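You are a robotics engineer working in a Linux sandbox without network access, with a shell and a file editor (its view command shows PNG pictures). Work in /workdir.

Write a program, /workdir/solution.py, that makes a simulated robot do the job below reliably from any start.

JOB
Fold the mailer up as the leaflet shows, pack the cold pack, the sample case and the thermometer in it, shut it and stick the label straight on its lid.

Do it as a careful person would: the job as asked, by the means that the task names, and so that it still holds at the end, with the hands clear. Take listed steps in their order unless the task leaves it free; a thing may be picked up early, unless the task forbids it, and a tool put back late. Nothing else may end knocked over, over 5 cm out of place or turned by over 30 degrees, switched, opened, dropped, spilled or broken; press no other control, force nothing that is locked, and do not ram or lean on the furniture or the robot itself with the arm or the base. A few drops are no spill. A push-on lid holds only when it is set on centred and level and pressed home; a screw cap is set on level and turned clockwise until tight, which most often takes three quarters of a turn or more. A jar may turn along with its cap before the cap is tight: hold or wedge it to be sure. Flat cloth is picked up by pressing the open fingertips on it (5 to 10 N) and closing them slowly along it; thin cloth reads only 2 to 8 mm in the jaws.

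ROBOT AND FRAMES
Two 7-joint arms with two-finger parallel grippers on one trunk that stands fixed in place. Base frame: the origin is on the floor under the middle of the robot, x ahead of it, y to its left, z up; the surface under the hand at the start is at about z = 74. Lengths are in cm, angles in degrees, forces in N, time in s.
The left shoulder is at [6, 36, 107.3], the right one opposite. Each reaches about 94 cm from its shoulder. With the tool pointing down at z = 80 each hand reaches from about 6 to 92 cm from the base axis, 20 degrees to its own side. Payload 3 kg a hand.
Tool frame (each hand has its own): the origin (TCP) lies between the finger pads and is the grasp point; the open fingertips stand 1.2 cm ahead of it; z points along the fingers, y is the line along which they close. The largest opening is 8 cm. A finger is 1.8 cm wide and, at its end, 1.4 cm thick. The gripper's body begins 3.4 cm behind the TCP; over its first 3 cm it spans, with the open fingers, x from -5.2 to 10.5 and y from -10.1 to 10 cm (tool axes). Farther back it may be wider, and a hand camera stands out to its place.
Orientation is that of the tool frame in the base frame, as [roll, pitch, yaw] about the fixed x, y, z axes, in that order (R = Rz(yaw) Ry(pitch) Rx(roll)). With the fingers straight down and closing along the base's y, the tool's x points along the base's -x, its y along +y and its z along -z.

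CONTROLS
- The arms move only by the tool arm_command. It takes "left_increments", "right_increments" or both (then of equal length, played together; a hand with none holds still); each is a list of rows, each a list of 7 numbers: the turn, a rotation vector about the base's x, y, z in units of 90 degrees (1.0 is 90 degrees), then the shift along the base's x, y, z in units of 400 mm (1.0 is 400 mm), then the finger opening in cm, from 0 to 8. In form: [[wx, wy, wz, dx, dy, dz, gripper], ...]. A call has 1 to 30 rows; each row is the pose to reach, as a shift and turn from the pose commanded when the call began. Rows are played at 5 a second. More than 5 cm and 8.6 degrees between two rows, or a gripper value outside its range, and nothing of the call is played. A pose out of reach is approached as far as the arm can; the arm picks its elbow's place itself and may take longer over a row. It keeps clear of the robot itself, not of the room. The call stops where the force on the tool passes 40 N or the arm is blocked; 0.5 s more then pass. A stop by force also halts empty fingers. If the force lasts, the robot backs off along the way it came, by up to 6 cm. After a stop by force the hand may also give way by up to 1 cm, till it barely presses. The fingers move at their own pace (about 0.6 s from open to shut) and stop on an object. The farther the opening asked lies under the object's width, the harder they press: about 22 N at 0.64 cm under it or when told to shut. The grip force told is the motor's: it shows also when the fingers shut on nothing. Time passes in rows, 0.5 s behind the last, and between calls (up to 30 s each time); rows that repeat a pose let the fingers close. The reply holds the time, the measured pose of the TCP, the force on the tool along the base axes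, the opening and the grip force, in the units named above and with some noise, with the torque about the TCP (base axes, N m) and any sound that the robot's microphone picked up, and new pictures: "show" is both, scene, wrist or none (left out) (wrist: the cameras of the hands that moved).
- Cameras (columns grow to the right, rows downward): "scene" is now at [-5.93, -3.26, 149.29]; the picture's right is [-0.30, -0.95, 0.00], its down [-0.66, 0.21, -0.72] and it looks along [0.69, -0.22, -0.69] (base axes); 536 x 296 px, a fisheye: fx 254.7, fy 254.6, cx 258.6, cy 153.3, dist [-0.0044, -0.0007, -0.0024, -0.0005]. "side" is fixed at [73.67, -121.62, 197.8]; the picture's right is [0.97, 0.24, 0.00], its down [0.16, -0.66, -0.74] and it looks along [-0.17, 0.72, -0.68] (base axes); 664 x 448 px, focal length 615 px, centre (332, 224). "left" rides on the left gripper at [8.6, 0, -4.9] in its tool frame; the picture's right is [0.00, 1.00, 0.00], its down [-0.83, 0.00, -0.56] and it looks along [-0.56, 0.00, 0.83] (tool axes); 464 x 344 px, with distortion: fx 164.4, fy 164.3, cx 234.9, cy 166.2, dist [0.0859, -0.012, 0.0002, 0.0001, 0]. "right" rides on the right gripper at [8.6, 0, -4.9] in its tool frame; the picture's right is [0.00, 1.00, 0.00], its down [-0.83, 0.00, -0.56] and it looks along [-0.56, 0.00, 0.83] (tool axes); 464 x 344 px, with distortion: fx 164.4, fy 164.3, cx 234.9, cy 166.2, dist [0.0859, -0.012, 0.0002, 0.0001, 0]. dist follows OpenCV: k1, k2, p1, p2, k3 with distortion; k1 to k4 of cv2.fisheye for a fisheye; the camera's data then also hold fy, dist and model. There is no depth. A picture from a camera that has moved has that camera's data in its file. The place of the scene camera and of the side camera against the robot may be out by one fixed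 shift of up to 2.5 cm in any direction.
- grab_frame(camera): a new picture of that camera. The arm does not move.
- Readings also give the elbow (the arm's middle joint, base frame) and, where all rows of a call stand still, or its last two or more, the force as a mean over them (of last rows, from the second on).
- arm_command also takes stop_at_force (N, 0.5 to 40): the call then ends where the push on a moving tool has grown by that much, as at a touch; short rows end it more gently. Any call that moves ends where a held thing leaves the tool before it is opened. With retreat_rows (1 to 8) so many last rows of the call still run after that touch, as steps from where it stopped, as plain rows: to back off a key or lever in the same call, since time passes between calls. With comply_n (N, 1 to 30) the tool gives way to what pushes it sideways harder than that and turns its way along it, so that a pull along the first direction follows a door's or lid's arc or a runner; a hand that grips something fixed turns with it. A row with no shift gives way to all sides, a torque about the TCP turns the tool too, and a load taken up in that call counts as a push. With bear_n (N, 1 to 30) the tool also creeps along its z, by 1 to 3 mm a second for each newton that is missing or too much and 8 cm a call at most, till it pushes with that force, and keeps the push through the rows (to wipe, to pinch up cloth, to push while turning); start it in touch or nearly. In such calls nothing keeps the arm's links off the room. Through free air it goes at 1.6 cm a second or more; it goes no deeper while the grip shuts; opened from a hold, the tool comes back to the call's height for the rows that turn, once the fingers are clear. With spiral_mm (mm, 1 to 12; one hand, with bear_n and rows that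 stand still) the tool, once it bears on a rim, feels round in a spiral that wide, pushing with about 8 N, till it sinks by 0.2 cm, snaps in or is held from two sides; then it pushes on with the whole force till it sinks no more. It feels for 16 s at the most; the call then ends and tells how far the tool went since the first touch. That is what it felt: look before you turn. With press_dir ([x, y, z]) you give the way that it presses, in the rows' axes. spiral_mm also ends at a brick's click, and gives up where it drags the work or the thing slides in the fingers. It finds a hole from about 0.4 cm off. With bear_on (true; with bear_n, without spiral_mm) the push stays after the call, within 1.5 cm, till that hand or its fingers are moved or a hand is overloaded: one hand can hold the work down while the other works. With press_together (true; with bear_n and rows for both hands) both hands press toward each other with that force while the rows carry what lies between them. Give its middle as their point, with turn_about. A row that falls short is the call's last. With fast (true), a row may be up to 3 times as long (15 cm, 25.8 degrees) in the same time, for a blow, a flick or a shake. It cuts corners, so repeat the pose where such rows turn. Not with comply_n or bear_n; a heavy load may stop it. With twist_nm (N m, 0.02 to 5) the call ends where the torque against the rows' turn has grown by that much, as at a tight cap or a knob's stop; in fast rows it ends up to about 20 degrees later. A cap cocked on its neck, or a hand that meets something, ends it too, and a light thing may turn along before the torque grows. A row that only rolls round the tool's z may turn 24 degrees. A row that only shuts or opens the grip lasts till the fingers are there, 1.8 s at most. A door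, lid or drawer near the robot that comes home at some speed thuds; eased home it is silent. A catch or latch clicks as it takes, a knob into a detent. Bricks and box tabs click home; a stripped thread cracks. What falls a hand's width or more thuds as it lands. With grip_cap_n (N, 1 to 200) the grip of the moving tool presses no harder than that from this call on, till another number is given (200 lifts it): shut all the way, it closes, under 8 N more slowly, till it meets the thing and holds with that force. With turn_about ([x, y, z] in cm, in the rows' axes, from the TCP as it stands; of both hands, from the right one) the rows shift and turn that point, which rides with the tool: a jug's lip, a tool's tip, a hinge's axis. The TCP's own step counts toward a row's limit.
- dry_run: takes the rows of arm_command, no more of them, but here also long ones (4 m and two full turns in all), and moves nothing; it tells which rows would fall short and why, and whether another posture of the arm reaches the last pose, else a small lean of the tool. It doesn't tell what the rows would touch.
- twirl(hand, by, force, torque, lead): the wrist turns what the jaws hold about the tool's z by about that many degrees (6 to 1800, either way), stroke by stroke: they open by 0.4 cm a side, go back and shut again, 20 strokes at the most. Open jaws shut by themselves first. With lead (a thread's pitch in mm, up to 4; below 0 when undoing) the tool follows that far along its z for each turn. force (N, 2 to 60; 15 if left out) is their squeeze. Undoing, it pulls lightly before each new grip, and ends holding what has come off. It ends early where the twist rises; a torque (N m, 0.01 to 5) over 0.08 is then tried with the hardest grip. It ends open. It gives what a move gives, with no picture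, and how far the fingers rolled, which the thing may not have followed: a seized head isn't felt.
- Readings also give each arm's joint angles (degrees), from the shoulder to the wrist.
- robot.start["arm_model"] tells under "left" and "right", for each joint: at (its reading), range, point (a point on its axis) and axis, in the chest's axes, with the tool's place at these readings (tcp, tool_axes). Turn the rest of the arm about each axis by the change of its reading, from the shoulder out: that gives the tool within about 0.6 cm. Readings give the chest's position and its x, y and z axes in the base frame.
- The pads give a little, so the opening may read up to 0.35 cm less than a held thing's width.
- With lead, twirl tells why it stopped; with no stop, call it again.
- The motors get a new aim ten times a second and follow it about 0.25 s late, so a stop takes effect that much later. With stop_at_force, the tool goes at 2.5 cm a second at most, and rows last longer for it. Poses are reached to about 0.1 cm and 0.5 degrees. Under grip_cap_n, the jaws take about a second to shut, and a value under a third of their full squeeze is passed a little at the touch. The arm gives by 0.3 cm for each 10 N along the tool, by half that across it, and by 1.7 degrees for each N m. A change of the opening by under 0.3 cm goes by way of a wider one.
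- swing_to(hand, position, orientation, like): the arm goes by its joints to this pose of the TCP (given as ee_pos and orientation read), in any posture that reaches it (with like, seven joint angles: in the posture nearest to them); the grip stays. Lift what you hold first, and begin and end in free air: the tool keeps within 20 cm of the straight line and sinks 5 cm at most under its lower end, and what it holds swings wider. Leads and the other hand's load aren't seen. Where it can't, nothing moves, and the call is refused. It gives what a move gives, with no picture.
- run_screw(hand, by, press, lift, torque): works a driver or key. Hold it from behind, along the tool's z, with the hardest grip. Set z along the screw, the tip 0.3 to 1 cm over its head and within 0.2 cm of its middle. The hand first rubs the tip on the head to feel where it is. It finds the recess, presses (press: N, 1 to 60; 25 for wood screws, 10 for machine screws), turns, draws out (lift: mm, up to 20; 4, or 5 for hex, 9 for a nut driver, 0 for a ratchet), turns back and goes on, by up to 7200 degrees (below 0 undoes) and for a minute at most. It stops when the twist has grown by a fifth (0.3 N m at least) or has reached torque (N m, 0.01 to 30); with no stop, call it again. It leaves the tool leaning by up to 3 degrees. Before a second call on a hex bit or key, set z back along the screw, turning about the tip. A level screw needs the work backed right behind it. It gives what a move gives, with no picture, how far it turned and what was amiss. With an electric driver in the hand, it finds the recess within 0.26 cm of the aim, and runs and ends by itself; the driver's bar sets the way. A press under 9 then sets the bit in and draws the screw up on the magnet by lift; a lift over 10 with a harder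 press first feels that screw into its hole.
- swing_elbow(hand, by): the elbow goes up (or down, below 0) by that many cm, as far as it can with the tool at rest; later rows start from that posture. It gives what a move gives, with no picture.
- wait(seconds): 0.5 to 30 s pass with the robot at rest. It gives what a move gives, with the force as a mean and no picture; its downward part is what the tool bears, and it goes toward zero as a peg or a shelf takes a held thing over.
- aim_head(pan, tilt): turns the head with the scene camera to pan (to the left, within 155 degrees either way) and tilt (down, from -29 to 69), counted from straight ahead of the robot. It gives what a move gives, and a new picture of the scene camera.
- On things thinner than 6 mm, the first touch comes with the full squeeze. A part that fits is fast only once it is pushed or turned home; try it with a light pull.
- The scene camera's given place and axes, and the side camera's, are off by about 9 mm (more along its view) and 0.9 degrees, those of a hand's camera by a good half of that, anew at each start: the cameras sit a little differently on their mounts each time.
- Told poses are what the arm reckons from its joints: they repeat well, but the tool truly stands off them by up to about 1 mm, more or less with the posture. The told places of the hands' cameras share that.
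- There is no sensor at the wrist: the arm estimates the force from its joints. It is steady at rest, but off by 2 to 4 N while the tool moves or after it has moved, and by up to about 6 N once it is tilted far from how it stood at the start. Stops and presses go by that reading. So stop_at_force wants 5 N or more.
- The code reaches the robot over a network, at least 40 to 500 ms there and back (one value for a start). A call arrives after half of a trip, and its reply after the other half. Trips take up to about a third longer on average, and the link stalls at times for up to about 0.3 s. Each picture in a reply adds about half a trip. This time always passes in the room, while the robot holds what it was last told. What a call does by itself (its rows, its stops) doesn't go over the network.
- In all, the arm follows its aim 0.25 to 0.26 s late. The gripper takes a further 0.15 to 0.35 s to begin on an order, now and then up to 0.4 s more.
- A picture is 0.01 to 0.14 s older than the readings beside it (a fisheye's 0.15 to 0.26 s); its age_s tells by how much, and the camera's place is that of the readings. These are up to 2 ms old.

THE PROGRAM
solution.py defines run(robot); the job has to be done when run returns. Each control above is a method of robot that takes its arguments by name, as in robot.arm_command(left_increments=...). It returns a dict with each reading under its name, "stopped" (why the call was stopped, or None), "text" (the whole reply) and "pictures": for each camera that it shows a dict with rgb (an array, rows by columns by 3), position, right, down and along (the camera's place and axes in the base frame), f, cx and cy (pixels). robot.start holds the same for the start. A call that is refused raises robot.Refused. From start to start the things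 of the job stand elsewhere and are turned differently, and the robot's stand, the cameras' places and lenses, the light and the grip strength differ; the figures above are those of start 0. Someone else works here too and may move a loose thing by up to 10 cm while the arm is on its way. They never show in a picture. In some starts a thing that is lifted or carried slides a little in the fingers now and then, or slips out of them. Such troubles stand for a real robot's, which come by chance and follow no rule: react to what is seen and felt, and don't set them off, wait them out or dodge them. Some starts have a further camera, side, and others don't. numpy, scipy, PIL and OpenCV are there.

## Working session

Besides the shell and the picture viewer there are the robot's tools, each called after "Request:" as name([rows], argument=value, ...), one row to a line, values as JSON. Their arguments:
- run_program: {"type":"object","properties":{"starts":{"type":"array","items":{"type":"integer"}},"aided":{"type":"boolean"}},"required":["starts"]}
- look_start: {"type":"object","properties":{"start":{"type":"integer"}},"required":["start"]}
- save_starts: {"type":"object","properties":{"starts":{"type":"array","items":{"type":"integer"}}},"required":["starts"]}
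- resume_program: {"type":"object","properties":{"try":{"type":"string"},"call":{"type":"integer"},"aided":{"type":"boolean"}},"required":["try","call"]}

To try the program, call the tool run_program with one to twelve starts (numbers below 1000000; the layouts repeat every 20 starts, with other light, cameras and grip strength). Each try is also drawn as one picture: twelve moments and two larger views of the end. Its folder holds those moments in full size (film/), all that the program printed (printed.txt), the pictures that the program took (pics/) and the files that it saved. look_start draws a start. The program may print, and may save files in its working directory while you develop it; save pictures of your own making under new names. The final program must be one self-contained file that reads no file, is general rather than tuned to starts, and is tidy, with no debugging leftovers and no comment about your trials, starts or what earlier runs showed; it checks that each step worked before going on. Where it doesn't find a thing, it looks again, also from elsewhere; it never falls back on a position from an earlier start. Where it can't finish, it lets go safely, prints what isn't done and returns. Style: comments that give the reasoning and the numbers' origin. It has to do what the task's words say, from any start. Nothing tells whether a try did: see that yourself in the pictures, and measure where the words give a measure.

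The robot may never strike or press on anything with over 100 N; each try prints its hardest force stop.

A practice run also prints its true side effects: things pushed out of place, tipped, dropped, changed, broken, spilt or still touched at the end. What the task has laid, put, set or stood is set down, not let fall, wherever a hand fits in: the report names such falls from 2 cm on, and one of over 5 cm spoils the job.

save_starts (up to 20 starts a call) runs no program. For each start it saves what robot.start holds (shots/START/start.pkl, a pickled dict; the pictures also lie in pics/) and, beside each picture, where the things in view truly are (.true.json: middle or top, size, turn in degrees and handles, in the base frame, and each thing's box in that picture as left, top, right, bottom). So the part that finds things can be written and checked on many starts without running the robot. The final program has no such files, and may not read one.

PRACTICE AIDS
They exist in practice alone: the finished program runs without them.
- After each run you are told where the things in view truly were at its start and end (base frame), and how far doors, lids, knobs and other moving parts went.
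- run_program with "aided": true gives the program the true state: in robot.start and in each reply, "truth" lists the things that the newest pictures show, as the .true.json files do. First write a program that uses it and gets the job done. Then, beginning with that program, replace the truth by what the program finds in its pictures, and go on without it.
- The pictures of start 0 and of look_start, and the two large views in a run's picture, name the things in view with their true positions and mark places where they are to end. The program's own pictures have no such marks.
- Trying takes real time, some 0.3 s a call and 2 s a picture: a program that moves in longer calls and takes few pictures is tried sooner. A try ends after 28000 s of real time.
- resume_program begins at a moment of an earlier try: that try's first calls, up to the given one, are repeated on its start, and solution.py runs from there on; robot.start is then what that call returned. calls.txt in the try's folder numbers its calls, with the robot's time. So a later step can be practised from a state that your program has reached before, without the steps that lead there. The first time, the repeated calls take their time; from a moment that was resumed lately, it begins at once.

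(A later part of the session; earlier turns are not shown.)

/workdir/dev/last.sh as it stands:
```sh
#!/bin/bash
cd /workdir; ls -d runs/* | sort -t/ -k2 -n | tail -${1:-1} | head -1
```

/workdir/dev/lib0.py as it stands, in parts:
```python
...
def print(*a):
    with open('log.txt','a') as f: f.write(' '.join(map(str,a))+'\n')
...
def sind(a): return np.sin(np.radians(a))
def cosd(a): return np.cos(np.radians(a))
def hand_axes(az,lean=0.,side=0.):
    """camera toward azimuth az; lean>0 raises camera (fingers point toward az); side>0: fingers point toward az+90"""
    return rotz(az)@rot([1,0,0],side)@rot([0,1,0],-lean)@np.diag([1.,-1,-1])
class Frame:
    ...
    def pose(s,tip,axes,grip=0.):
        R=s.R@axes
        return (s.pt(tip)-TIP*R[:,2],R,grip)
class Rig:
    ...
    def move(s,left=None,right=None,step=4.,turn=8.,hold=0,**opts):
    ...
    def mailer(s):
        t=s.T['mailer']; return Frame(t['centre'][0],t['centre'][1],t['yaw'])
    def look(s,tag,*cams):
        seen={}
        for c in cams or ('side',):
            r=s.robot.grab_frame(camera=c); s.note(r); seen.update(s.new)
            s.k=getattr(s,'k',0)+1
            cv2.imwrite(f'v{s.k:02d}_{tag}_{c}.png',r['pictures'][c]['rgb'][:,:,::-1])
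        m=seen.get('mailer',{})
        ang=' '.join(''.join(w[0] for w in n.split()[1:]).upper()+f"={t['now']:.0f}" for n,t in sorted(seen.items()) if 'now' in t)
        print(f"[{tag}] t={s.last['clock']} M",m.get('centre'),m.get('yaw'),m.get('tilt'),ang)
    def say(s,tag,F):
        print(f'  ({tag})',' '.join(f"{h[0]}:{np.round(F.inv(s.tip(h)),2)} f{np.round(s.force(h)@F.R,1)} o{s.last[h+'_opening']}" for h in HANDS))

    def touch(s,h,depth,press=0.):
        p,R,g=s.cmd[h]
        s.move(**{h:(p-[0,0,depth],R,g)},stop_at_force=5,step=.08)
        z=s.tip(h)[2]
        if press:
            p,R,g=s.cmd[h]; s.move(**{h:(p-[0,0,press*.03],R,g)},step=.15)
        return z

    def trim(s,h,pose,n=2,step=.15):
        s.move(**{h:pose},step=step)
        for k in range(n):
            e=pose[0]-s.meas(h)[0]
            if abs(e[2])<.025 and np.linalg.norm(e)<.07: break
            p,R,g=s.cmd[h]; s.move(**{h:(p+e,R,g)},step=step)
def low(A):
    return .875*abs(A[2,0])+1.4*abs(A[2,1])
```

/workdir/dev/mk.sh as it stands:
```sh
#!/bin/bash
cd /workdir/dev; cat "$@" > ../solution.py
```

```bash
cd /workdir; cat $(dev/last.sh)/log.txt | sed 's/ [A-Z]*=-\?0\b//g'
```

```text
z0 0.3630937630266118 0.2992676254099601
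  (hold) l:[-4.01  1.02  0.79] f[-2.6 -3.8 14.6] o0.0 r:[  3.55 -14.32   0.67] f[-0.2 -0.   1. ] o0.0
  (hover) l:[-4.    1.03  0.79] f[-1.4 -3.3 14.5] o0.0 r:[  3.57 -14.36   0.4 ] f[-1.6 -0.3  1. ] o0.0
  (edge) l:[-4.01  1.13  0.81] f[-2.  -1.7 14.1] o0.0 r:[  3.54 -13.88   0.45] f[-0.7 -3.6  0.7] o0.0
  (at15) l:[-4.02  1.21  0.78] f[-1.8 -1.1 12.2] o0.0 r:[  3.52 -13.61   1.79] f[-1.1 -0.6 -1.5] o0.0
[at15] t=22.1 M [48.1, 1.3, 74.1] -91.0 0 FW=1
  (at30) l:[-4.02  1.21  0.78] f[-2.5 -0.9 12.5] o0.0 r:[  3.52 -13.02   3.08] f[-0.7 -1.2  0. ] o0.0
[at30] t=24.4 M [48.1, 1.3, 74.1] -91.0 0
  (at60) l:[-4.02  1.21  0.78] f[-2.  -0.  12.7] o0.0 r:[  3.48 -10.93   4.95] f[-0.6 -0.1 -0.6] o0.0
[at60] t=27.2 M [48.1, 1.3, 74.1] -91.0 0
  (rel) l:[-4.02  1.21  0.79] f[-2.5  0.2 13.5] o0.0 r:[  3.55 -15.93   4.99] f[-2.   0.6  0.6] o0.0
[rel60] t=29.3 M [48.1, 1.3, 74.1] -91.0 0
  (at90) l:[-4.02  1.21  0.78] f[-2.9  1.7 12.9] o0.0 r:[ 3.55 -7.99  5.39] f[-0.7 -0.3 -0.5] o0.0
[at90] t=33.1 M [48.1, 1.3, 74.1] -91.0 0
  (rel) l:[-4.02  1.21  0.79] f[-3.2  1.2 13.5] o0.0 r:[  3.53 -12.97   5.41] f[-0.5  0.7 -0.1] o0.0
[rel90] t=35.4 M [48.1, 1.3, 74.1] -91.0 0
  (at120) l:[-4.02  1.21  0.79] f[-2.1  1.2 12.6] o0.0 r:[ 3.52 -5.52  4.79] f[-0.9 -0.4  0.9] o0.0
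[at120] t=39.2 M [48.1, 1.3, 74.1] -91.0 0
  (rel) l:[-4.02  1.21  0.79] f[-2.4  1.1 13.3] o0.0 r:[  3.49 -13.01   5.39] f[-1.8  0.3  1.3] o0.0
[rel120] t=42.1 M [48.1, 1.3, 74.1] -91.0 0
  (at145) l:[-4.01  1.21  0.79] f[-1.9  1.2 11.7] o0.0 r:[ 3.48 -3.83  3.42] f[-1.4 -0.7  0. ] o0.0
[at145] t=47.0 M [48.1, 1.3, 74.1] -91.0 0
  (rel) l:[-4.01  1.21  0.79] f[-1.5 -0.1 12.6] o0.0 r:[  3.48 -12.99   5.38] f[-0.7  0.5  0.7] o0.0
[rel145] t=50.2 M [48.1, 1.3, 74.1] -91.0 0
[later] t=50.2 M [48.1, 1.3, 74.1] -91.0 0
```

```bash
cd /workdir; python3 - <<'EOF'
s=open('dev/lib0.py').read()
s=s.replace("if 'now' in t)","if abs(t.get('now',0))>.5)")
open('dev/lib0.py','w').write(s)
EOF
cat > dev/e2.py <<'EOF'
def run(robot):
    g=Rig(robot); F=g.mailer()
    AL=hand_axes(180,-25,15); AR=hand_axes(0,-20,0); U=3.5
    g.move(left=[F.pose([-20,0,20],hand_axes(180)),F.pose([-4,1,low(AL)+.9],AL)],right=[F.pose([15,-5,20],hand_axes(0)),F.pose([U,-14.4,low(AR)+.6],AR)])
    z0=g.touch('right',1.2)-74; print('z0',z0,low(AR))
    g.move(right=F.pose([U,-14.4,z0+.3],AR))
    g.touch('left',1.2,30); g.say('hold',F)
    def P(th,back=0):
        if th<=90:
            v=-6.4-6.15*cosd(th)-.15*sind(th)+D*cosd(th); z=z0+.06+6.15*sind(th)-1.2*th/90
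        else:
            r=5.0; v=-6.4-r*cosd(th)-.15*sind(th); z=.15+r*sind(th)-.15*cosd(th)+low(AR)
        return F.pose([U,v-1.4-back,z],AR)
    for D in (.5,.8,1.1,1.4):
        g.move(right=[F.pose([U,-14.4,z0+1],AR),F.pose([U,-14.4,z0+.3],AR)])
        g.trim('right',F.pose([U,-14.4,z0+.06],AR)); g.say('hover',F)
        g.move(right=P(0),step=.1,hold=3);g.say('edge',F)
        for t in (2,4,7,10,15):
            g.move(right=P(t),step=.15,hold=3);g.say(f'{t}',F)
        g.look(f'D{D}','right')
        if g.T['mailer front wall']['now']>4: break
    else: return
    a=15
    for b in (30,60,90,120,145):
        g.move(right=[P(t) for t in np.arange(a+5,b+1,5)],hold=3,step=.3 if b==15 else 1); g.say(f'at{b}',F); g.look(f'at{b}','right')
        if b>=60:
            g.move(right=[P(t) for t in np.arange(b,89,-10)]+[P(min(b,90),5)],hold=3); g.say('rel',F); g.look(f'rel{b}','right')
            a=min(b,90)
            if g.T['mailer front wall']['now']<55:
                a=5*int(g.T['mailer front wall']['now']/5)-5
                g.move(right=[P(a,2),P(a)])
        else: a=b
    robot.wait(seconds=20); g.look('later','right','side')
EOF
dev/mk.sh lib0.py e2.py
```

```text
(no output)
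```

Request:
run_program(starts=[14], aided=true)

```text
start 14: the program ran to its end; ended at 95 s after 50 calls; force stops 7, the hardest at 40 N; side effects: send box is still touched; picture: runs/010_start14/film.png
truly, at the start (base frame, cm): mailer middle [47.9, 1.3, 74.1], turned -91.0 degrees; cold pack middle [53.4, 35.4, 74.9], turned -168.0 degrees; mailer inside top [48.3, 1.3, 74.3], turned -91.0 degrees; sample case middle [60.3, 22.5, 75.0], turned -105.0 degrees; thermometer middle [62.5, 43.3, 74.8], turned 110.0 degrees; label middle [47.3, -37.3, 81.5], turned -74.0 degrees; mailer left inner wall middle [48.4, 21.7, 74.1], turned to 0.0 degrees (shut 90.0, open 0.0); mailer right back ear middle [57.0, -11.8, 74.1], turned to 0.0 degrees (shut 90.0, open 0.0); mailer left wall top middle [48.3, 18.3, 74.1], turned to 0.0 degrees (shut 90.0, open 0.0); mailer right outer wall middle [47.5, -12.2, 74.1], turned to 0.0 degrees (shut 90.0, open 0.0); mailer right wall top middle [47.4, -15.7, 74.1], turned to 0.0 degrees (shut 90.0, open 0.0); mailer right lid wing middle [66.7, -10.7, 74.1], turned to 0.0 degrees (shut 90.0, open 0.0); mailer right inner wall middle [47.4, -19.1, 74.1], turned to 0.0 degrees (shut 90.0, open 0.0); mailer back wall middle [57.4, 1.1, 74.1], turned to -0.0 degrees (shut 90.0, open 0.0); mailer left outer wall middle [48.2, 14.8, 74.1], turned to 0.0 degrees (shut 90.0, open 0.0); mailer lid middle [66.8, 0.8, 74.1], turned to -0.0 degrees (shut 90.0, open 0.0)
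truly, at the end (base frame, cm): mailer middle [50.0, 1.9, 74.1], turned -89.0 degrees; cold pack middle [53.4, 35.4, 74.9], turned -168.0 degrees; mailer inside top [50.4, 1.9, 74.3], turned -89.0 degrees; sample case middle [61.1, 22.7, 75.0], turned -105.0 degrees; thermometer middle [62.5, 43.3, 74.8], turned 110.0 degrees; label middle [47.3, -37.3, 81.5], turned -74.0 degrees; mailer front wall middle [40.5, 1.7, 74.2], turned to 0.0 degrees (shut 90.0, open 0.0); mailer left outer wall middle [49.7, 15.4, 74.1], turned to -0.0 degrees (shut 90.0, open 0.0); mailer back wall middle [59.6, 2.1, 74.1], turned to -0.0 degrees (shut 90.0, open 0.0); mailer right front ear middle [40.9, -11.2, 74.2], turned to -0.0 degrees (shut 90.0, open 0.0); mailer left front ear middle [40.3, 14.5, 74.2], turned to 0.0 degrees (shut 90.0, open 0.0); mailer left wall top middle [49.6, 18.9, 74.1], turned to 0.0 degrees (shut 90.0, open 0.0); mailer left back ear middle [59.1, 15.0, 74.2], turned to 0.2 degrees (shut 90.0, open 0.0); mailer left inner wall middle [49.5, 22.3, 74.2], turned to 0.0 degrees (shut 90.0, open 0.0); mailer right outer wall middle [50.3, -11.6, 74.1], turned to 0.0 degrees (shut 90.0, open 0.0); mailer right back ear middle [59.7, -10.7, 74.2], turned to 0.0 degrees (shut 90.0, open 0.0)
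truly, parts that move: mailer left inner wall turns from 90 (shut) to 0 (open) degrees: 0 at the start, 0 to 0 on the way, 0 at the end; mailer right back ear turns from 90 (shut) to 0 (open) degrees: 0 at the start, 0 to 0 on the way, 0 at the end; mailer left wall top turns from 90 (shut) to 0 (open) degrees: 0 at the start, 0 to 0 on the way, 0 at the end; mailer right outer wall turns from 90 (shut) to 0 (open) degrees: 0 at the start, 0 to 0.1 on the way, 0 at the end; mailer right wall top turns from 90 (shut) to 0 (open) degrees: 0 at the start, 0 to 0 on the way, 0 at the end; mailer right lid wing turns from 90 (shut) to 0 (open) degrees: 0 at the start, 0 to 0 on the way, 0 at the end; mailer right inner wall turns from 90 (shut) to 0 (open) degrees: 0 at the start, 0 to 0 on the way, 0 at the end; mailer back wall turns from 90 (shut) to 0 (open) degrees: -0 at the start, -0 to -0 on the way, -0 at the end
```

```bash
cd /workdir; cat $(dev/last.sh)/log.txt
```

```text
z0 0.3630937630266118 0.2992676254099601
  (hold) l:[-4.01  1.02  0.76] f[-3.4 -6.3 21.2] o0.0 r:[  3.55 -14.33   0.67] f[-0.2 -0.   1.4] o0.0
  (hover) l:[-4.    1.03  0.76] f[-2.6 -5.9 20.4] o0.0 r:[  3.46 -14.44   0.4 ] f[-0.8 -0.   0.7] o0.0
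  (edge) l:[-4.03  1.22  0.78] f[-2.5 -0.4 19.8] o0.0 r:[  3.54 -13.74   0.46] f[ 1.8 -6.1  0.6] o0.0
  (2) l:[-4.05  1.24  0.78] f[-2.3  0.2 18.7] o0.0 r:[  3.52 -13.68   0.6 ] f[-0.4 -5.6 -1.4] o0.0
  (4) l:[-4.05  1.25  0.78] f[-2.5 -0.2 18.7] o0.0 r:[  3.53 -13.66   0.78] f[ 1.6 -4.9 -2.2] o0.0
  (7) l:[-4.05  1.25  0.78] f[-2.3 -0.3 18.6] o0.0 r:[  3.53 -13.65   1.03] f[ 1.  -5.5 -2.1] o0.0
  (10) l:[-4.05  1.25  0.78] f[-1.7  0.7 19. ] o0.0 r:[  3.55 -13.59   1.25] f[ 1.1 -4.6 -2.6] o0.0
  (15) l:[-4.03  1.29  0.76] f[-2.   1.4 18.7] o0.0 r:[  3.48 -13.29   1.83] f[-2.1 -0.  -0.3] o0.0
[D0.5] t=29.4 M [48.2, 1.3, 74.1] -91.0 0 
  (hover) l:[-4.03  1.29  0.76] f[-2.9  3.  18.4] o0.0 r:[  3.48 -14.46   0.37] f[-1.6 -1.2  0.2] o0.0
  (edge) l:[-4.03  1.32  0.76] f[-2.9  3.2 17.9] o0.0 r:[  3.53 -13.52   0.41] f[ 1.5 -7.   1.7] o0.0
  (2) l:[-4.06  1.36  0.76] f[-3.6  3.5 16.7] o0.0 r:[  3.53 -13.45   0.57] f[ 2.6 -6.4 -0.5] o0.0
  (4) l:[-4.06  1.36  0.76] f[-3.5  3.2 17. ] o0.0 r:[  3.54 -13.43   0.71] f[ 1.9 -6.9 -0.8] o0.0
  (7) l:[-4.06  1.37  0.76] f[-3.5  3.4 17.5] o0.0 r:[  3.54 -13.39   0.97] f[ 1.3 -6.5 -1.6] o0.0
  (10) l:[-4.06  1.37  0.76] f[-3.3  4.  17.7] o0.0 r:[  3.54 -13.35   1.27] f[ 2.  -4.2 -2.1] o0.0
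  (15) l:[-4.06  1.38  0.76] f[-3.   4.1 16.4] o0.0 r:[  3.56 -13.26   1.66] f[ 1.6 -6.5 -1.9] o0.0
[D0.8] t=46.9 M [48.4, 1.3, 74.1] -90.0 0 FW=12
  (at30) l:[-4.06  1.39  0.76] f[-2.6  3.2 17.6] o0.0 r:[  3.5  -12.49   3.15] f[-0.8 -0.   0.4] o0.0
[at30] t=49.1 M [48.4, 1.3, 74.1] -90.0 0 
  (at60) l:[-4.06  1.38  0.76] f[-2.4  4.5 19.2] o0.0 r:[  3.51 -10.63   4.97] f[-1.3 -0.9  0.1] o0.0
[at60] t=52.0 M [48.4, 1.3, 74.1] -90.0 0 
  (rel) l:[-4.06  1.38  0.76] f[-2.1  4.3 17.8] o0.0 r:[  3.51 -15.66   5.01] f[-1.5  0.6  0. ] o0.0
[rel60] t=54.0 M [48.4, 1.3, 74.1] -90.0 0 
   RESYNC right 1.87 stopped in row 3 (right hand): the force on the tool passed its limit at 40 N (the reading
   RESYNC right 7.93 stopped in row 3 (right hand): the force on the tool passed its limit at 40 N (the reading
  (at90) l:[-4.1   1.26  1.  ] f[-2.5 -0.   2.4] o0.0 r:[  3.59 -14.1    0.36] f[-0.5  0.2  0.5] o0.0
[at90] t=56.9 M [48.3, 1.3, 74.1] -90.0 0 
  (rel) l:[-4.11  1.26  1.02] f[-2.7  1.7  2.5] o0.0 r:[  3.47 -12.94   5.36] f[-0.7 -0.4  0.9] o0.0
[rel90] t=59.4 M [48.7, 1.3, 74.1] -89.0 0 FW=1
   RESYNC right 1.77 stopped in row 3 (right hand): the force on the tool passed its limit at 40 N (the reading
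   RESYNC right 9.82 stopped in row 3 (right hand): the force on the tool passed its limit at 40 N (the reading
  (at120) l:[-4.13  1.23  1.03] f[0.3 0.8 0.9] o0.0 r:[  3.62 -14.15   0.35] f[-0.5 -0.7 -0.1] o0.0
[at120] t=62.2 M [48.7, 1.3, 74.2] -89.0 0 FW=1
  (rel) l:[-4.12  1.23  1.03] f[-0.7  1.1  0.2] o0.0 r:[  3.54 -12.96   5.38] f[-0.7  0.2 -0.3] o0.0
[rel120] t=65.5 M [50.0, 1.7, 74.1] -88.0 0 
   RESYNC right 1.83 stopped in row 3 (right hand): the force on the tool passed its limit at 40 N (the reading
   RESYNC right 10.76 stopped in row 3 (right hand): the force on the tool passed its limit at 40 N (the reading
  (at145) l:[-4.12  1.24  1.03] f[-1.4  0.6  0.9] o0.0 r:[  3.46 -14.26   0.34] f[-1.5 -1.1 -0.1] o0.0
[at145] t=68.5 M [50.0, 1.8, 74.1] -89.0 0 
  (rel) l:[-4.13  1.23  1.03] f[-1.3  0.2  0. ] o0.0 r:[  3.47 -12.92   5.4 ] f[-1.9  0.6 -0.2] o0.0
[rel145] t=72.2 M [50.0, 1.8, 74.1] -89.0 0 
   RESYNC right 1.64 stopped in row 3 (right hand): the force on the tool passed its limit at 40 N (the reading
[later] t=73.9 M [50.0, 1.9, 74.1] -89.0 0 
```

```bash
cd /workdir; cat > dev/e2.py <<'EOF'
def run(robot):
    g=Rig(robot); F=g.mailer()
    AL=hand_axes(180,-25,15); AR=hand_axes(0,-20,0); U=3.5
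    g.move(left=[F.pose([-20,0,20],hand_axes(180)),F.pose([-4,1,low(AL)+.9],AL)],right=[F.pose([15,-5,20],hand_axes(0)),F.pose([U,-14.4,low(AR)+.6],AR)])
    z0=g.touch('right',1.2)-74; print('z0',z0,low(AR))
    g.move(right=F.pose([U,-14.4,z0+.3],AR))
    g.touch('left',1.2,30); g.say('hold',F)
    D=.8
    def P(th,back=0):
        if th<=90:
            v=-6.4-6.15*cosd(th)-.15*sind(th)+D*np.interp(th,[0,25,60],[1,1.2,0]); z=z0+.04+6.15*sind(th)-1.2*th/90
        else:
            r=5.0; v=-6.4-r*cosd(th)-.15*sind(th); z=.15+r*sind(th)-.15*cosd(th)+low(AR)
        return F.pose([U,v-1.4-back,z],AR)
    g.trim('right',F.pose([U,-14.4,z0+.04],AR)); g.say('hover',F)
    g.move(right=P(0),step=.1);g.say('edge',F)
    a=0
    for b in (35,60,90,120,145):
        g.move(right=[P(t) for t in np.arange(a+5,b+1,5)],hold=3,step=1); g.say(f'at{b}',F); g.look(f'at{b}','right')
        if g.T['mailer front wall']['now']<4: return
        F=g.mailer(); a=b
        if b>=60:
            D=0
            g.move(right=[P(t) for t in np.arange(b,max(14,b-81),-10)],hold=3); g.say('rel',F); g.look(f'rel{b}','right')
            a=max(20,b-80)
    robot.wait(seconds=20); g.look('later','right','side')
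EOF
dev/mk.sh lib0.py e2.py
```

```text
(no output)
```

Request:
run_program(starts=[14], aided=true)

```text
start 14: the program ran to its end; ended at 21 s after 9 calls; force stops 0; side effects: send box is still touched; picture: runs/011_start14/film.png
truly, at the start (base frame, cm): mailer middle [47.9, 1.3, 74.1], turned -91.0 degrees; cold pack middle [53.4, 35.4, 74.9], turned -168.0 degrees; mailer inside top [48.3, 1.3, 74.3], turned -91.0 degrees; sample case middle [60.3, 22.5, 75.0], turned -105.0 degrees; thermometer middle [62.5, 43.3, 74.8], turned 110.0 degrees; label middle [47.3, -37.3, 81.5], turned -74.0 degrees; mailer left inner wall middle [48.4, 21.7, 74.1], turned to 0.0 degrees (shut 90.0, open 0.0); mailer right back ear middle [57.0, -11.8, 74.1], turned to 0.0 degrees (shut 90.0, open 0.0); mailer left wall top middle [48.3, 18.3, 74.1], turned to 0.0 degrees (shut 90.0, open 0.0); mailer right outer wall middle [47.5, -12.2, 74.1], turned to 0.0 degrees (shut 90.0, open 0.0); mailer right wall top middle [47.4, -15.7, 74.1], turned to 0.0 degrees (shut 90.0, open 0.0); mailer right lid wing middle [66.7, -10.7, 74.1], turned to 0.0 degrees (shut 90.0, open 0.0); mailer right inner wall middle [47.4, -19.1, 74.1], turned to 0.0 degrees (shut 90.0, open 0.0); mailer back wall middle [57.4, 1.1, 74.1], turned to -0.0 degrees (shut 90.0, open 0.0); mailer left outer wall middle [48.2, 14.8, 74.1], turned to 0.0 degrees (shut 90.0, open 0.0); mailer lid middle [66.8, 0.8, 74.1], turned to -0.0 degrees (shut 90.0, open 0.0)
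truly, at the end (base frame, cm): mailer middle [48.6, 1.4, 74.1], turned -90.0 degrees; cold pack middle [53.4, 35.4, 74.9], turned -168.0 degrees; mailer inside top [49.0, 1.4, 74.3], turned -90.0 degrees; sample case middle [60.3, 22.5, 75.0], turned -105.0 degrees; thermometer middle [62.5, 43.3, 74.8], turned 110.0 degrees; label middle [47.3, -37.3, 81.5], turned -74.0 degrees; mailer front wall middle [39.0, 1.4, 74.4], turned to 3.9 degrees (shut 90.0, open 0.0); mailer left outer wall middle [48.5, 14.9, 74.1], turned to 0.0 degrees (shut 90.0, open 0.0); mailer back wall middle [58.1, 1.4, 74.1], turned to 0.0 degrees (shut 90.0, open 0.0); mailer right front ear middle [39.1, -11.5, 74.4], turned to 0.0 degrees (shut 90.0, open 0.0); mailer left back ear middle [58.0, 14.2, 74.2], turned to 0.0 degrees (shut 90.0, open 0.0); mailer left wall top middle [48.5, 18.4, 74.2], turned to -0.0 degrees (shut 90.0, open 0.0); mailer left front ear middle [39.1, 14.2, 74.4], turned to 0.0 degrees (shut 90.0, open 0.0); mailer left inner wall middle [48.5, 21.8, 74.2], turned to -0.0 degrees (shut 90.0, open 0.0); mailer right outer wall middle [48.6, -12.1, 74.2], turned to 0.1 degrees (shut 90.0, open 0.0); mailer lid middle [67.5, 1.4, 74.2], turned to -0.0 degrees (shut 90.0, open 0.0)
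truly, parts that move: mailer left inner wall turns from 90 (shut) to 0 (open) degrees: 0 at the start, 0 to 0 on the way, -0 at the end; mailer right back ear turns from 90 (shut) to 0 (open) degrees: 0 at the start, 0 to 0 on the way, 0 at the end; mailer left wall top turns from 90 (shut) to 0 (open) degrees: 0 at the start, 0 to 0 on the way, -0 at the end; mailer right outer wall turns from 90 (shut) to 0 (open) degrees: 0 at the start, 0 to 0.1 on the way, 0.1 at the end; mailer right wall top turns from 90 (shut) to 0 (open) degrees: 0 at the start, 0 to 0 on the way, 0 at the end; mailer right lid wing turns from 90 (shut) to 0 (open) degrees: 0 at the start, 0 to 0 on the way, 0 at the end; mailer right inner wall turns from 90 (shut) to 0 (open) degrees: 0 at the start, 0 to 0 on the way, 0 at the end; mailer back wall turns from 90 (shut) to 0 (open) degrees: -0 at the start, -0 to -0 on the way, 0 at the end
```

```bash
cd /workdir; cat $(dev/last.sh)/log.txt
```

```text
z0 0.3830886138727294 0.2992676254099601
  (hold) l:[-4.03  1.    0.76] f[-4.5 -4.6 19.2] o0.0 r:[  3.47 -14.47   0.68] f[-0.   0.3  0.6] o0.0
  (hover) l:[-4.03  1.    0.76] f[-4.3 -4.5 19.6] o0.0 r:[  3.5  -14.4    0.43] f[-0.8  0.4  1.2] o0.0
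  (edge) l:[-4.13  1.36  0.75] f[-2.6  2.9 15.6] o0.0 r:[  3.61 -13.42   0.43] f[ 2.6 -8.1  1.2] o0.0
  (at35) l:[-4.13  1.49  0.78] f[-4.1  4.4 16. ] o0.0 r:[  3.52 -12.19   3.45] f[-1.5 -1.   0. ] o0.0
[at35] t=20.2 M [48.6, 1.4, 74.1] -90.0 0 FW=4
```

```bash
cd /workdir; python3 - <<'EOF'
s=open('dev/e2.py').read()
s=s.replace("    a=0\n","""    g.move(right=[P(t) for t in np.arange(5,36,5)],step=1); g.look('first','right'); F=g.mailer(); D=.5
    g.move(right=[F.pose([U,-14.6,3.5],AR),F.pose([U,-14.4,z0+.4],AR)])
    g.trim('right',F.pose([U,-14.4,z0+.04],AR))
    g.move(right=P(0),step=.1);g.say('edge',F)
    a=0
""")
open('dev/e2.py','w').write(s)
EOF
dev/mk.sh lib0.py e2.py
```

```text
(no output)
```

Request:
run_program(starts=[14], aided=true)

```text
start 14: the program ran to its end; ended at 83 s after 35 calls; force stops 0; side effects: send box is still touched; send box front is still touched; picture: runs/012_start14/film.png
truly, at the start (base frame, cm): mailer middle [47.9, 1.3, 74.1], turned -91.0 degrees; cold pack middle [53.4, 35.4, 74.9], turned -168.0 degrees; mailer inside top [48.3, 1.3, 74.3], turned -91.0 degrees; sample case middle [60.3, 22.5, 75.0], turned -105.0 degrees; thermometer middle [62.5, 43.3, 74.8], turned 110.0 degrees; label middle [47.3, -37.3, 81.5], turned -74.0 degrees; mailer left inner wall middle [48.4, 21.7, 74.1], turned to 0.0 degrees (shut 90.0, open 0.0); mailer right back ear middle [57.0, -11.8, 74.1], turned to 0.0 degrees (shut 90.0, open 0.0); mailer left wall top middle [48.3, 18.3, 74.1], turned to 0.0 degrees (shut 90.0, open 0.0); mailer right outer wall middle [47.5, -12.2, 74.1], turned to 0.0 degrees (shut 90.0, open 0.0); mailer right wall top middle [47.4, -15.7, 74.1], turned to 0.0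 degrees (shut 90.0, open 0.0); mailer right lid wing middle [66.7, -10.7, 74.1], turned to 0.0 degrees (shut 90.0, open 0.0); mailer right inner wall middle [47.4, -19.1, 74.1], turned to 0.0 degrees (shut 90.0, open 0.0); mailer back wall middle [57.4, 1.1, 74.1], turned to -0.0 degrees (shut 90.0, open 0.0); mailer left outer wall middle [48.2, 14.8, 74.1], turned to 0.0 degrees (shut 90.0, open 0.0); mailer lid middle [66.8, 0.8, 74.1], turned to -0.0 degrees (shut 90.0, open 0.0)
truly, at the end (base frame, cm): mailer middle [48.9, 1.4, 74.1], turned -87.0 degrees; cold pack middle [53.4, 35.4, 74.9], turned -168.0 degrees; mailer inside top [49.3, 1.4, 74.3], turned -87.0 degrees; sample case middle [60.3, 22.5, 75.0], turned -105.0 degrees; thermometer middle [62.5, 43.3, 74.8], turned 110.0 degrees; label middle [47.3, -37.3, 81.5], turned -74.0 degrees; mailer front wall middle [44.2, 1.1, 76.8], turned to 123.0 degrees (shut 90.0, open 0.0); mailer left outer wall middle [48.1, 14.8, 74.1], turned to 0.0 degrees (shut 90.0, open 0.0); mailer back wall middle [58.5, 1.9, 74.1], turned to 0.0 degrees (shut 90.0, open 0.0); mailer left front ear middle [43.4, 13.9, 76.7], turned to -0.8 degrees (shut 90.0, open 0.0); mailer right front ear middle [44.9, -11.8, 76.7], turned to -0.8 degrees (shut 90.0, open 0.0); mailer left back ear middle [57.6, 14.8, 74.2], turned to 0.0 degrees (shut 90.0, open 0.0); mailer left wall top middle [47.9, 18.3, 74.2], turned to -0.0 degrees (shut 90.0, open 0.0); mailer right outer wall middle [49.7, -12.1, 74.2], turned to 0.0 degrees (shut 90.0, open 0.0); mailer left inner wall middle [47.7, 21.7, 74.2], turned to -0.0 degrees (shut 90.0, open 0.0); mailer right wall top middle [50.0, -15.6, 74.2], turned to -0.0 degrees (shut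 90.0, open 0.0)
truly, parts that move: mailer left inner wall turns from 90 (shut) to 0 (open) degrees: 0 at the start, 0 to 0 on the way, -0 at the end; mailer right back ear turns from 90 (shut) to 0 (open) degrees: 0 at the start, 0 to 0 on the way, 0 at the end; mailer left wall top turns from 90 (shut) to 0 (open) degrees: 0 at the start, 0 to 0 on the way, -0 at the end; mailer right outer wall turns from 90 (shut) to 0 (open) degrees: 0 at the start, 0 to 0.1 on the way, 0 at the end; mailer right wall top turns from 90 (shut) to 0 (open) degrees: 0 at the start, 0 to 0 on the way, -0 at the end; mailer right lid wing turns from 90 (shut) to 0 (open) degrees: 0 at the start, 0 to 0 on the way, 0 at the end; mailer right inner wall turns from 90 (shut) to 0 (open) degrees: 0 at the start, 0 to 0 on the way, 0 at the end; mailer back wall turns from 90 (shut) to 0 (open) degrees: -0 at the start, -0 to -0 on the way, 0 at the end
```

```bash
cd /workdir; cat $(dev/last.sh)/log.txt
```

```text
z0 0.3716559661559131 0.2992676254099601
  (hold) l:[-4.02  0.99  0.76] f[-4.2 -3.2 19.7] o0.0 r:[  3.44 -14.37   0.67] f[-0.1 -0.   0.8] o0.0
  (hover) l:[-4.01  1.    0.76] f[-3.8 -4.9 20.5] o0.0 r:[  3.55 -14.46   0.38] f[-1.7 -0.3  1. ] o0.0
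  (edge) l:[-4.12  1.34  0.76] f[-3.8  1.5 17.4] o0.0 r:[  3.55 -13.48   0.4 ] f[ 2.4 -8.4  1.3] o0.0
[first] t=21.8 M [48.5, 1.3, 74.1] -90.0 0 FW=5
  (edge) l:[-4.09  0.92  0.76] f[-2.2  3.8 16.5] o0.0 r:[  3.54 -13.86   0.39] f[ 1.8 -8.2  1.7] o0.0
  (at35) l:[-4.1   0.96  0.76] f[-3.1  5.  17. ] o0.0 r:[  3.55 -12.75   3.35] f[-0.7 -6.1 -0.9] o0.0
[at35] t=30.1 M [48.6, 1.3, 74.1] -89.0 0 FW=33
  (at60) l:[-4.04  0.94  0.77] f[-2.5  7.  16.5] o0.0 r:[  3.54 -11.29   5.  ] f[-0.5 -7.5  2.1] o0.0
[at60] t=32.8 M [48.7, 1.3, 74.1] -89.0 0 FW=54
  (rel) l:[-4.04  0.83  0.77] f[-3.3  6.5 17.6] o0.0 r:[  3.5  -13.65   2.27] f[-0.4  0.4  0.4] o0.0
[rel60] t=35.4 M [48.7, 1.3, 74.1] -89.0 0 FW=25
  (at90) l:[-4.04  0.83  0.78] f[-1.8  5.7 16.6] o0.0 r:[ 3.48 -8.17  5.51] f[-0.  -6.5  4.2] o0.0
[at90] t=39.9 M [48.7, 1.3, 74.1] -89.0 0 FW=86
  (rel) l:[-4.04  0.81  0.77] f[-2.2  5.4 17. ] o0.0 r:[  3.48 -13.64   2.3 ] f[-0.5  0.   0.5] o0.0
[rel90] t=43.1 M [48.7, 1.3, 74.1] -89.0 0 FW=44
  (at120) l:[-4.22  0.95  0.86] f[-3.1 11.2 18.9] o0.0 r:[ 3.5  -5.65  5.22] f[ 0.7 -6.5 10.9] o0.0
[at120] t=48.8 M [49.0, 1.4, 74.1] -87.0 0 FW=109
  (rel) l:[-4.06  0.67  0.89] f[-3.8  8.1 21.7] o0.0 r:[  3.49 -12.67   3.92] f[-1.7  0.7  0.4] o0.0
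[rel120] t=52.2 M [48.9, 1.4, 74.1] -87.0 0 FW=111
  (at145) l:[-4.07  0.65  0.78] f[-5.9  4.4 15.8] o0.0 r:[ 3.51 -3.9   3.64] f[-0.2 -5.7  7.8] o0.0
[at145] t=58.1 M [49.0, 1.4, 74.1] -87.0 0 FW=140 LFE=-11 RFE=-11
  (rel) l:[-4.06  0.65  0.79] f[-5.2  4.3 16.2] o0.0 r:[  3.55 -10.57   5.09] f[-0.8 -0.5  0.5] o0.0
[rel145] t=61.5 M [48.9, 1.4, 74.1] -87.0 0 FW=123 LFE=-1 RFE=-1
[later] t=61.5 M [48.9, 1.4, 74.1] -87.0 0 FW=123 LFE=-1 RFE=-1
```

```bash
cd /workdir
cat > dev/model.py <<'EOF'
import numpy as np
from scipy.spatial import ConvexHull
from scipy.spatial.transform import Rotation as Rot
import cv2
def _rot(axis,deg):
    return Rot.from_rotvec(np.array(axis,float)*np.radians(deg)).as_matrix()
def mir(p): return [(-a,b) for a,b in p][::-1]
def rect(a,b,c,d): return [(a,c),(b,c),(b,d),(a,d)]
EAR=[(10,6.65),(16,6.65),(16,11),(13.7,12.2),(10,12.45)]
WING=[(9.17,13),(10.5,13.5),(12.3,15),(13.7,17),(14.5,19.3),(14.5,22.8),(9.17,24.6)]
PAN={'M':(None,None,None,rect(-10.3,10.3,-6.4,6.4)),
 'FW':('M',(0,-6.4),(-1,0,0),rect(-10,10,-12.55,-6.4)),
 'BW':('M',(0,6.4),(1,0,0),rect(-10,10,6.4,12.7)),
 'L':('BW',(0,12.7),(1,0,0),rect(-9.17,9.17,12.7,25.15)),
 'TF':('L',(0,25.15),(1,0,0),[(-8.8,25.15),(8.8,25.15),(8.6,29.8),(7.3,31),(-7.3,31),(-8.6,29.8)])}
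for S,s in(('R',1),('L',-1)):
    m=(lambda p:p) if s>0 else mir
    ax=(0,-s,0)
    PAN[S+'FE']=('FW',(10*s,0),ax,m([(a,-b) for a,b in EAR]))
    PAN[S+'BE']=('BW',(10*s,0),ax,m(EAR))
    PAN[S+'OW']=('M',(10.3*s,0),ax,m(rect(10.3,16.63,-6.4,6.4)))
    PAN[S+'WT']=(S+'OW',(16.63*s,0),ax,m(rect(16.63,17.3,-6.1,6.1)))
    PAN[S+'IW']=(S+'WT',(17.3*s,0),ax,m([(17.3,-6.1),(23.5,-5.75),(23.5,5.75),(17.3,6.1)]))
    PAN[S+'LW']=('L',(9.17*s,0),ax,m(WING))
def xf(name,ang):
    par,piv,ax,_=PAN[name]
    if par is None: return np.eye(3),np.zeros(3)
    R0,t0=xf(par,ang); p=np.array([*piv,.15]); R=_rot(ax,ang.get(name,0))
    return R0@R,t0+R0@(p-R@p)
def at(name,ang,p):
    R,t=xf(name,ang); return np.asarray(p,float)@R.T+t
def _samp(poly):
    P=np.array(poly,float); pts=[]
    for a,b in zip(P,np.roll(P,-1,0)):
        n=int(np.linalg.norm(b-a)/.25)+1; pts+=[a+(b-a)*k/n for k in range(n)]
    lo,hi=P.min(0),P.max(0)
    for x in np.arange(lo[0],hi[0],.4):
        for y in np.arange(lo[1],hi[1],.4):
            if cv2.pointPolygonTest(P.astype('f4'),(x,y),False)>0: pts.append((x,y))
    pts=np.array(pts); return np.c_[pts,np.full(len(pts),.15)]
SAMP={n:_samp(v[3]) for n,v in PAN.items()}
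def loft(*secs): return np.array([(x,y,1.2-h) for x0,x1,y0,y1,h in secs for x in(x0,x1) for y in(y0,y1)])
_c=np.array([(a,b,c) for a in(-1.25,1.25) for b in(-2.1,2.1) for c in(-2.6,0)])
PARTS={'f+':loft((-.875,.875,0,1.4,0),(-.875,.875,0,1.4,1.8)),'u+':loft((-.875,.875,0,1.4,1.8),(-1.05,1.05,.6,2.6,3.6),(-1.05,1.05,.6,2.6,4.6)),
 'body':loft((-1.9,1.9,-9.6,9.6,4.6),(-2.1,2.1,-10.1,10.1,5.6),(-3.15,3.15,-10.3,10.3,11.2),(-2.5,2.5,-10,10,13.8)),
 'box':loft((-5.2,-3,-1.8,1.8,6.2),(-5.2,-3,-1.8,1.8,10)),
 'cam':_c@np.array([[.83,0,.56],[0,1,0],[-.56,0,.83]])+[8.6,0,-4.9],
 'stalk':loft((8.5,9.5,-.5,.5,8),(8.5,9.5,-.5,.5,9),(2.5,3,-.5,.5,10.6),(2.5,3,-.5,.5,11.6)),
 'wrist':np.array([(4.6*np.cos(a),4.6*np.sin(a),1.2-h) for a in np.arange(12)*np.pi/6 for h in(11.2,30)])}
PARTS['f-']=PARTS['f+']*[1,-1,1];PARTS['u-']=PARTS['u+']*[1,-1,1]
EQ={k:np.unique(np.round(ConvexHull(v).equations,5),axis=0) for k,v in PARTS.items()}
def _sh(k,g): return np.array([0,g/2*{'+':1,'-':-1}.get(k[-1],0),0])
def verts(pose):
    p,R,g=pose; return {k:(v+_sh(k,g))@R.T+p for k,v in PARTS.items()}
def clear(pose,ang,lim=.5):
    """pose=(tcp,R,grip) in mailer frame -> list of near contacts"""
    p,R,g=pose; out=[]
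    for n in PAN:
        Q=(at(n,ang,SAMP[n])-p)@R
        for k,E in EQ.items():
            d=((Q-_sh(k,g))@E[:,:3].T+E[:,3]).max(1).min()-.15
            if d<lim: out.append((k,n,round(float(d),2)))
    for k,v in verts(pose).items():
        if v[:,2].min()<lim: out.append((k,'table',round(float(v[:,2].min()),2)))
    return out
def fmt(o): return ' '.join(f'{a}/{b}:{c}' for a,b,c in o)
def draw(ang,poses=(),az=-60,el=30,size=(480,400),sc=9,ctr=(0,3,7)):
    a,e=np.radians([az,el]); d=np.array([np.cos(a)*np.cos(e),np.sin(a)*np.cos(e),np.sin(e)])
    r=np.array([-np.sin(a),np.cos(a),0]); up=np.cross(d,r)
    img=np.full((size[1],size[0],3),255,'u1'); Z=np.full(img.shape[:2],-1e9); Y,X=np.mgrid[:size[1],:size[0]]
    def face(P,col,edge):
        P=P-ctr; q=np.c_[size[0]/2+sc*P@r,size[1]/2-sc*P@up]; z=P@d
        n=np.cross(P[1]-P[0],P[2]-P[0]); n/=np.linalg.norm(n)+1e-9
        m=np.zeros(Z.shape,'u1'); cv2.fillPoly(m,[np.round(q).astype('i4')],1)
        if edge: cv2.polylines(m,[np.round(q).astype('i4')],True,2)
        c=np.linalg.lstsq(np.c_[q,np.ones(len(q))],z,rcond=None)[0]; zz=np.clip(c[0]*X+c[1]*Y+c[2],z.min(),z.max())
        ok=(m>0)&(zz>Z-.01); Z[ok]=zz[ok]; img[ok]=np.array(col)*(.6+.4*abs(n@[.3,-.5,.8])); img[ok&(m==2)]=0
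    for n in PAN: face(at(n,ang,[(*p,.15) for p in PAN[n][3]]),(120,170,230),1)
    for ps in poses:
        for k,v in verts(ps).items():
            for s in ConvexHull(v).simplices: face(v[s],(90,90,90) if k in('box','cam','stalk','f+','f-') else (230,220,220),0)
    return img
EOF
cat > /tmp/t.py <<'EOF'
import sys;sys.path.insert(0,'/workdir/dev')
from model import *
from lib0 import Frame,hand_axes,low
F=Frame(0,0,0,0)
for AL,p in((hand_axes(180,-25,15),(-4,1)),(hand_axes(180,-25,-15),(-4,1)),(hand_axes(180,-10,22),(-6,3)),(hand_axes(135,-25,0),(-6,3)),(hand_axes(90,-20,-10),(-6,3))):
  print(np.round(AL[:,2],2))
  for a in(60,90,110,130,150,170):
    print(a,fmt(clear(F.pose([*p,low(AL)+.3],AL),{'FW':a})))
EOF
python3 /tmp/t.py
```

```text
[ 0.42 -0.23 -0.88]
60 f+/M:0.03 f-/M:0.27 f+/table:0.3
90 f+/M:0.03 f-/M:0.27 body/FW:0.05 f+/table:0.3
110 f+/M:0.03 f-/M:0.27 body/FW:-0.1 f+/table:0.3
130 f+/M:0.03 f-/M:0.27 body/FW:0.3 f+/table:0.3
150 f+/M:0.03 f-/M:0.27 u-/FW:0.49 f+/table:0.3
170 f+/M:0.03 f-/M:0.27 f-/FW:-0.2 f+/table:0.3
[ 0.42  0.23 -0.88]
60 f+/M:0.27 f-/M:0.03 body/FW:-1.72 body/LFE:-0.33 f-/table:0.3
90 f+/M:0.27 f-/M:0.03 body/FW:-2.6 body/LFE:-0.33 f-/table:0.3
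110 f+/M:0.27 f-/M:0.03 body/FW:-2.27 body/LFE:0.18 f-/table:0.3
130 f+/M:0.27 f-/M:0.03 body/FW:-1.11 u-/FW:-0.13 f-/table:0.3
150 f+/M:0.27 f-/M:0.03 body/FW:0.44 f-/FW:0.37 u-/FW:-0.83 cam/LFE:-0.25 f-/table:0.3
170 f+/M:0.27 f-/M:0.03 f-/FW:-0.3 u-/FW:0.43 cam/LFE:0.0 f-/table:0.3
[ 0.17 -0.37 -0.91]
60 f+/M:0.05 f-/M:0.34 f+/table:0.3
90 f+/M:0.05 f-/M:0.34 f+/table:0.3
110 f+/M:0.05 f-/M:0.34 f+/table:0.3
130 f+/M:0.05 f-/M:0.34 f+/table:0.3
150 f+/M:0.05 f-/M:0.34 f+/table:0.3
170 f+/M:0.05 f-/M:0.34 f+/table:0.3
[ 0.3  -0.3  -0.91]
60 f+/M:0.03 f-/M:0.03 f+/table:0.3 f-/table:0.3
90 f+/M:0.03 f-/M:0.03 f+/table:0.3 f-/table:0.3
110 f+/M:0.03 f-/M:0.03 body/LFE:0.44 f+/table:0.3 f-/table:0.3
130 f+/M:0.03 f-/M:0.03 body/LFE:0.29 f+/table:0.3 f-/table:0.3
150 f+/M:0.03 f-/M:0.03 f+/table:0.3 f-/table:0.3
170 f+/M:0.03 f-/M:0.03 f+/table:0.3 f-/table:0.3
[ 0.16 -0.34 -0.93]
60 f+/M:0.16 f-/M:0.05 f-/table:0.3
90 f+/M:0.16 f-/M:0.05 f-/table:0.3
110 f+/M:0.16 f-/M:0.05 f-/table:0.3
130 f+/M:0.16 f-/M:0.05 f-/table:0.3
150 f+/M:0.16 f-/M:0.05 f-/table:0.3
170 f+/M:0.16 f-/M:0.05 f-/table:0.3
```

```bash
cd /workdir; python3 - <<'EOF'
s=open('dev/e2.py').read()
s=s.replace("hand_axes(180,-25,15)","hand_axes(180,-12,22)").replace("[-4,1,","[-5,3,").replace("U=3.5","U=3.").replace("hand_axes(0,-20,0)","hand_axes(0,-25,0)")
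s=s.replace("(35,60,90,120,145)","(35,70,90,110,125,140,155,168)")
s=s.replace("            a=max(20,b-80)\n","            a=max(20,b-80)\n            if b in (90,140): robot.wait(seconds=30); g.look('30s later','right')\n")
s=s.replace("max(14,b-81)","max(9,b-81)")
open('dev/e2.py','w').write(s)
EOF
dev/mk.sh lib0.py e2.py
```

```text
(no output)
```

Request:
run_program(starts=[14], aided=true)

```text
start 14: the program ran to its end; ended at 169 s after 49 calls; force stops 1, the hardest at 43 N; side effects: send box is still touched; send box front is still touched; send box right front ear is still touched; picture: runs/013_start14/film.png
truly, at the start (base frame, cm): mailer middle [47.9, 1.3, 74.1], turned -91.0 degrees; cold pack middle [53.4, 35.4, 74.9], turned -168.0 degrees; mailer inside top [48.3, 1.3, 74.3], turned -91.0 degrees; sample case middle [60.3, 22.5, 75.0], turned -105.0 degrees; thermometer middle [62.5, 43.3, 74.8], turned 110.0 degrees; label middle [47.3, -37.3, 81.5], turned -74.0 degrees; mailer left inner wall middle [48.4, 21.7, 74.1], turned to 0.0 degrees (shut 90.0, open 0.0); mailer right back ear middle [57.0, -11.8, 74.1], turned to 0.0 degrees (shut 90.0, open 0.0); mailer left wall top middle [48.3, 18.3, 74.1], turned to 0.0 degrees (shut 90.0, open 0.0); mailer right outer wall middle [47.5, -12.2, 74.1], turned to 0.0 degrees (shut 90.0, open 0.0); mailer right wall top middle [47.4, -15.7, 74.1], turned to 0.0 degrees (shut 90.0, open 0.0); mailer right lid wing middle [66.7, -10.7, 74.1], turned to 0.0 degrees (shut 90.0, open 0.0); mailer right inner wall middle [47.4, -19.1, 74.1], turned to 0.0 degrees (shut 90.0, open 0.0); mailer back wall middle [57.4, 1.1, 74.1], turned to -0.0 degrees (shut 90.0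, open 0.0); mailer left outer wall middle [48.2, 14.8, 74.1], turned to 0.0 degrees (shut 90.0, open 0.0); mailer lid middle [66.8, 0.8, 74.1], turned to -0.0 degrees (shut 90.0, open 0.0)
truly, at the end (base frame, cm): mailer middle [49.8, 1.0, 74.1], turned -86.0 degrees; cold pack middle [53.4, 35.4, 74.9], turned -168.0 degrees; mailer inside top [50.2, 1.1, 74.3], turned -86.0 degrees; sample case middle [60.3, 22.5, 75.0], turned -105.0 degrees; thermometer middle [62.5, 43.3, 74.8], turned 110.0 degrees; label middle [47.3, -37.3, 81.5], turned -74.0 degrees; mailer front wall middle [46.0, 0.8, 75.9], turned to 146.0 degrees (shut 90.0, open 0.0); mailer left outer wall middle [48.8, 14.5, 74.2], turned to 0.3 degrees (shut 90.0, open 0.0); mailer back wall middle [59.3, 1.7, 74.2], turned to 0.2 degrees (shut 90.0, open 0.0); mailer right front ear middle [46.1, -11.8, 76.9], turned to -26.4 degrees (shut 90.0, open 0.0); mailer left front ear middle [44.2, 13.2, 77.0], turned to -27.9 degrees (shut 90.0, open 0.0); mailer left back ear middle [58.3, 14.5, 74.2], turned to 0.1 degrees (shut 90.0, open 0.0); mailer right outer wall middle [50.7, -12.4, 74.2], turned to 0.5 degrees (shut 90.0, open 0.0); mailer left wall top middle [48.6, 18.0, 74.2], turned to -0.1 degrees (shut 90.0, open 0.0); mailer right wall top middle [51.0, -15.9, 74.2], turned to -0.1 degrees (shut 90.0, open 0.0); mailer left inner wall middle [48.3, 21.4, 74.2], turned to -0.0 degrees (shut 90.0, open 0.0)
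truly, parts that move: mailer left inner wall turns from 90 (shut) to 0 (open) degrees: 0 at the start, 0 to 0 on the way, -0 at the end; mailer right back ear turns from 90 (shut) to 0 (open) degrees: 0 at the start, 0 to 0 on the way, 0 at the end; mailer left wall top turns from 90 (shut) to 0 (open) degrees: 0 at the start, -0.1 to 0 on the way, -0.1 at the end; mailer right outer wall turns from 90 (shut) to 0 (open) degrees: 0 at the start, 0 to 0.6 on the way, 0.5 at the end; mailer right wall top turns from 90 (shut) to 0 (open) degrees: 0 at the start, -0.1 to 0 on the way, -0.1 at the end; mailer right lid wing turns from 90 (shut) to 0 (open) degrees: 0 at the start, 0 to 0 on the way, 0 at the end; mailer right inner wall turns from 90 (shut) to 0 (open) degrees: 0 at the start, 0 to 0 on the way, 0 at the end; mailer back wall turns from 90 (shut) to 0 (open) degrees: -0 at the start, -0 to 3.8 on the way, 0.2 at the end
```

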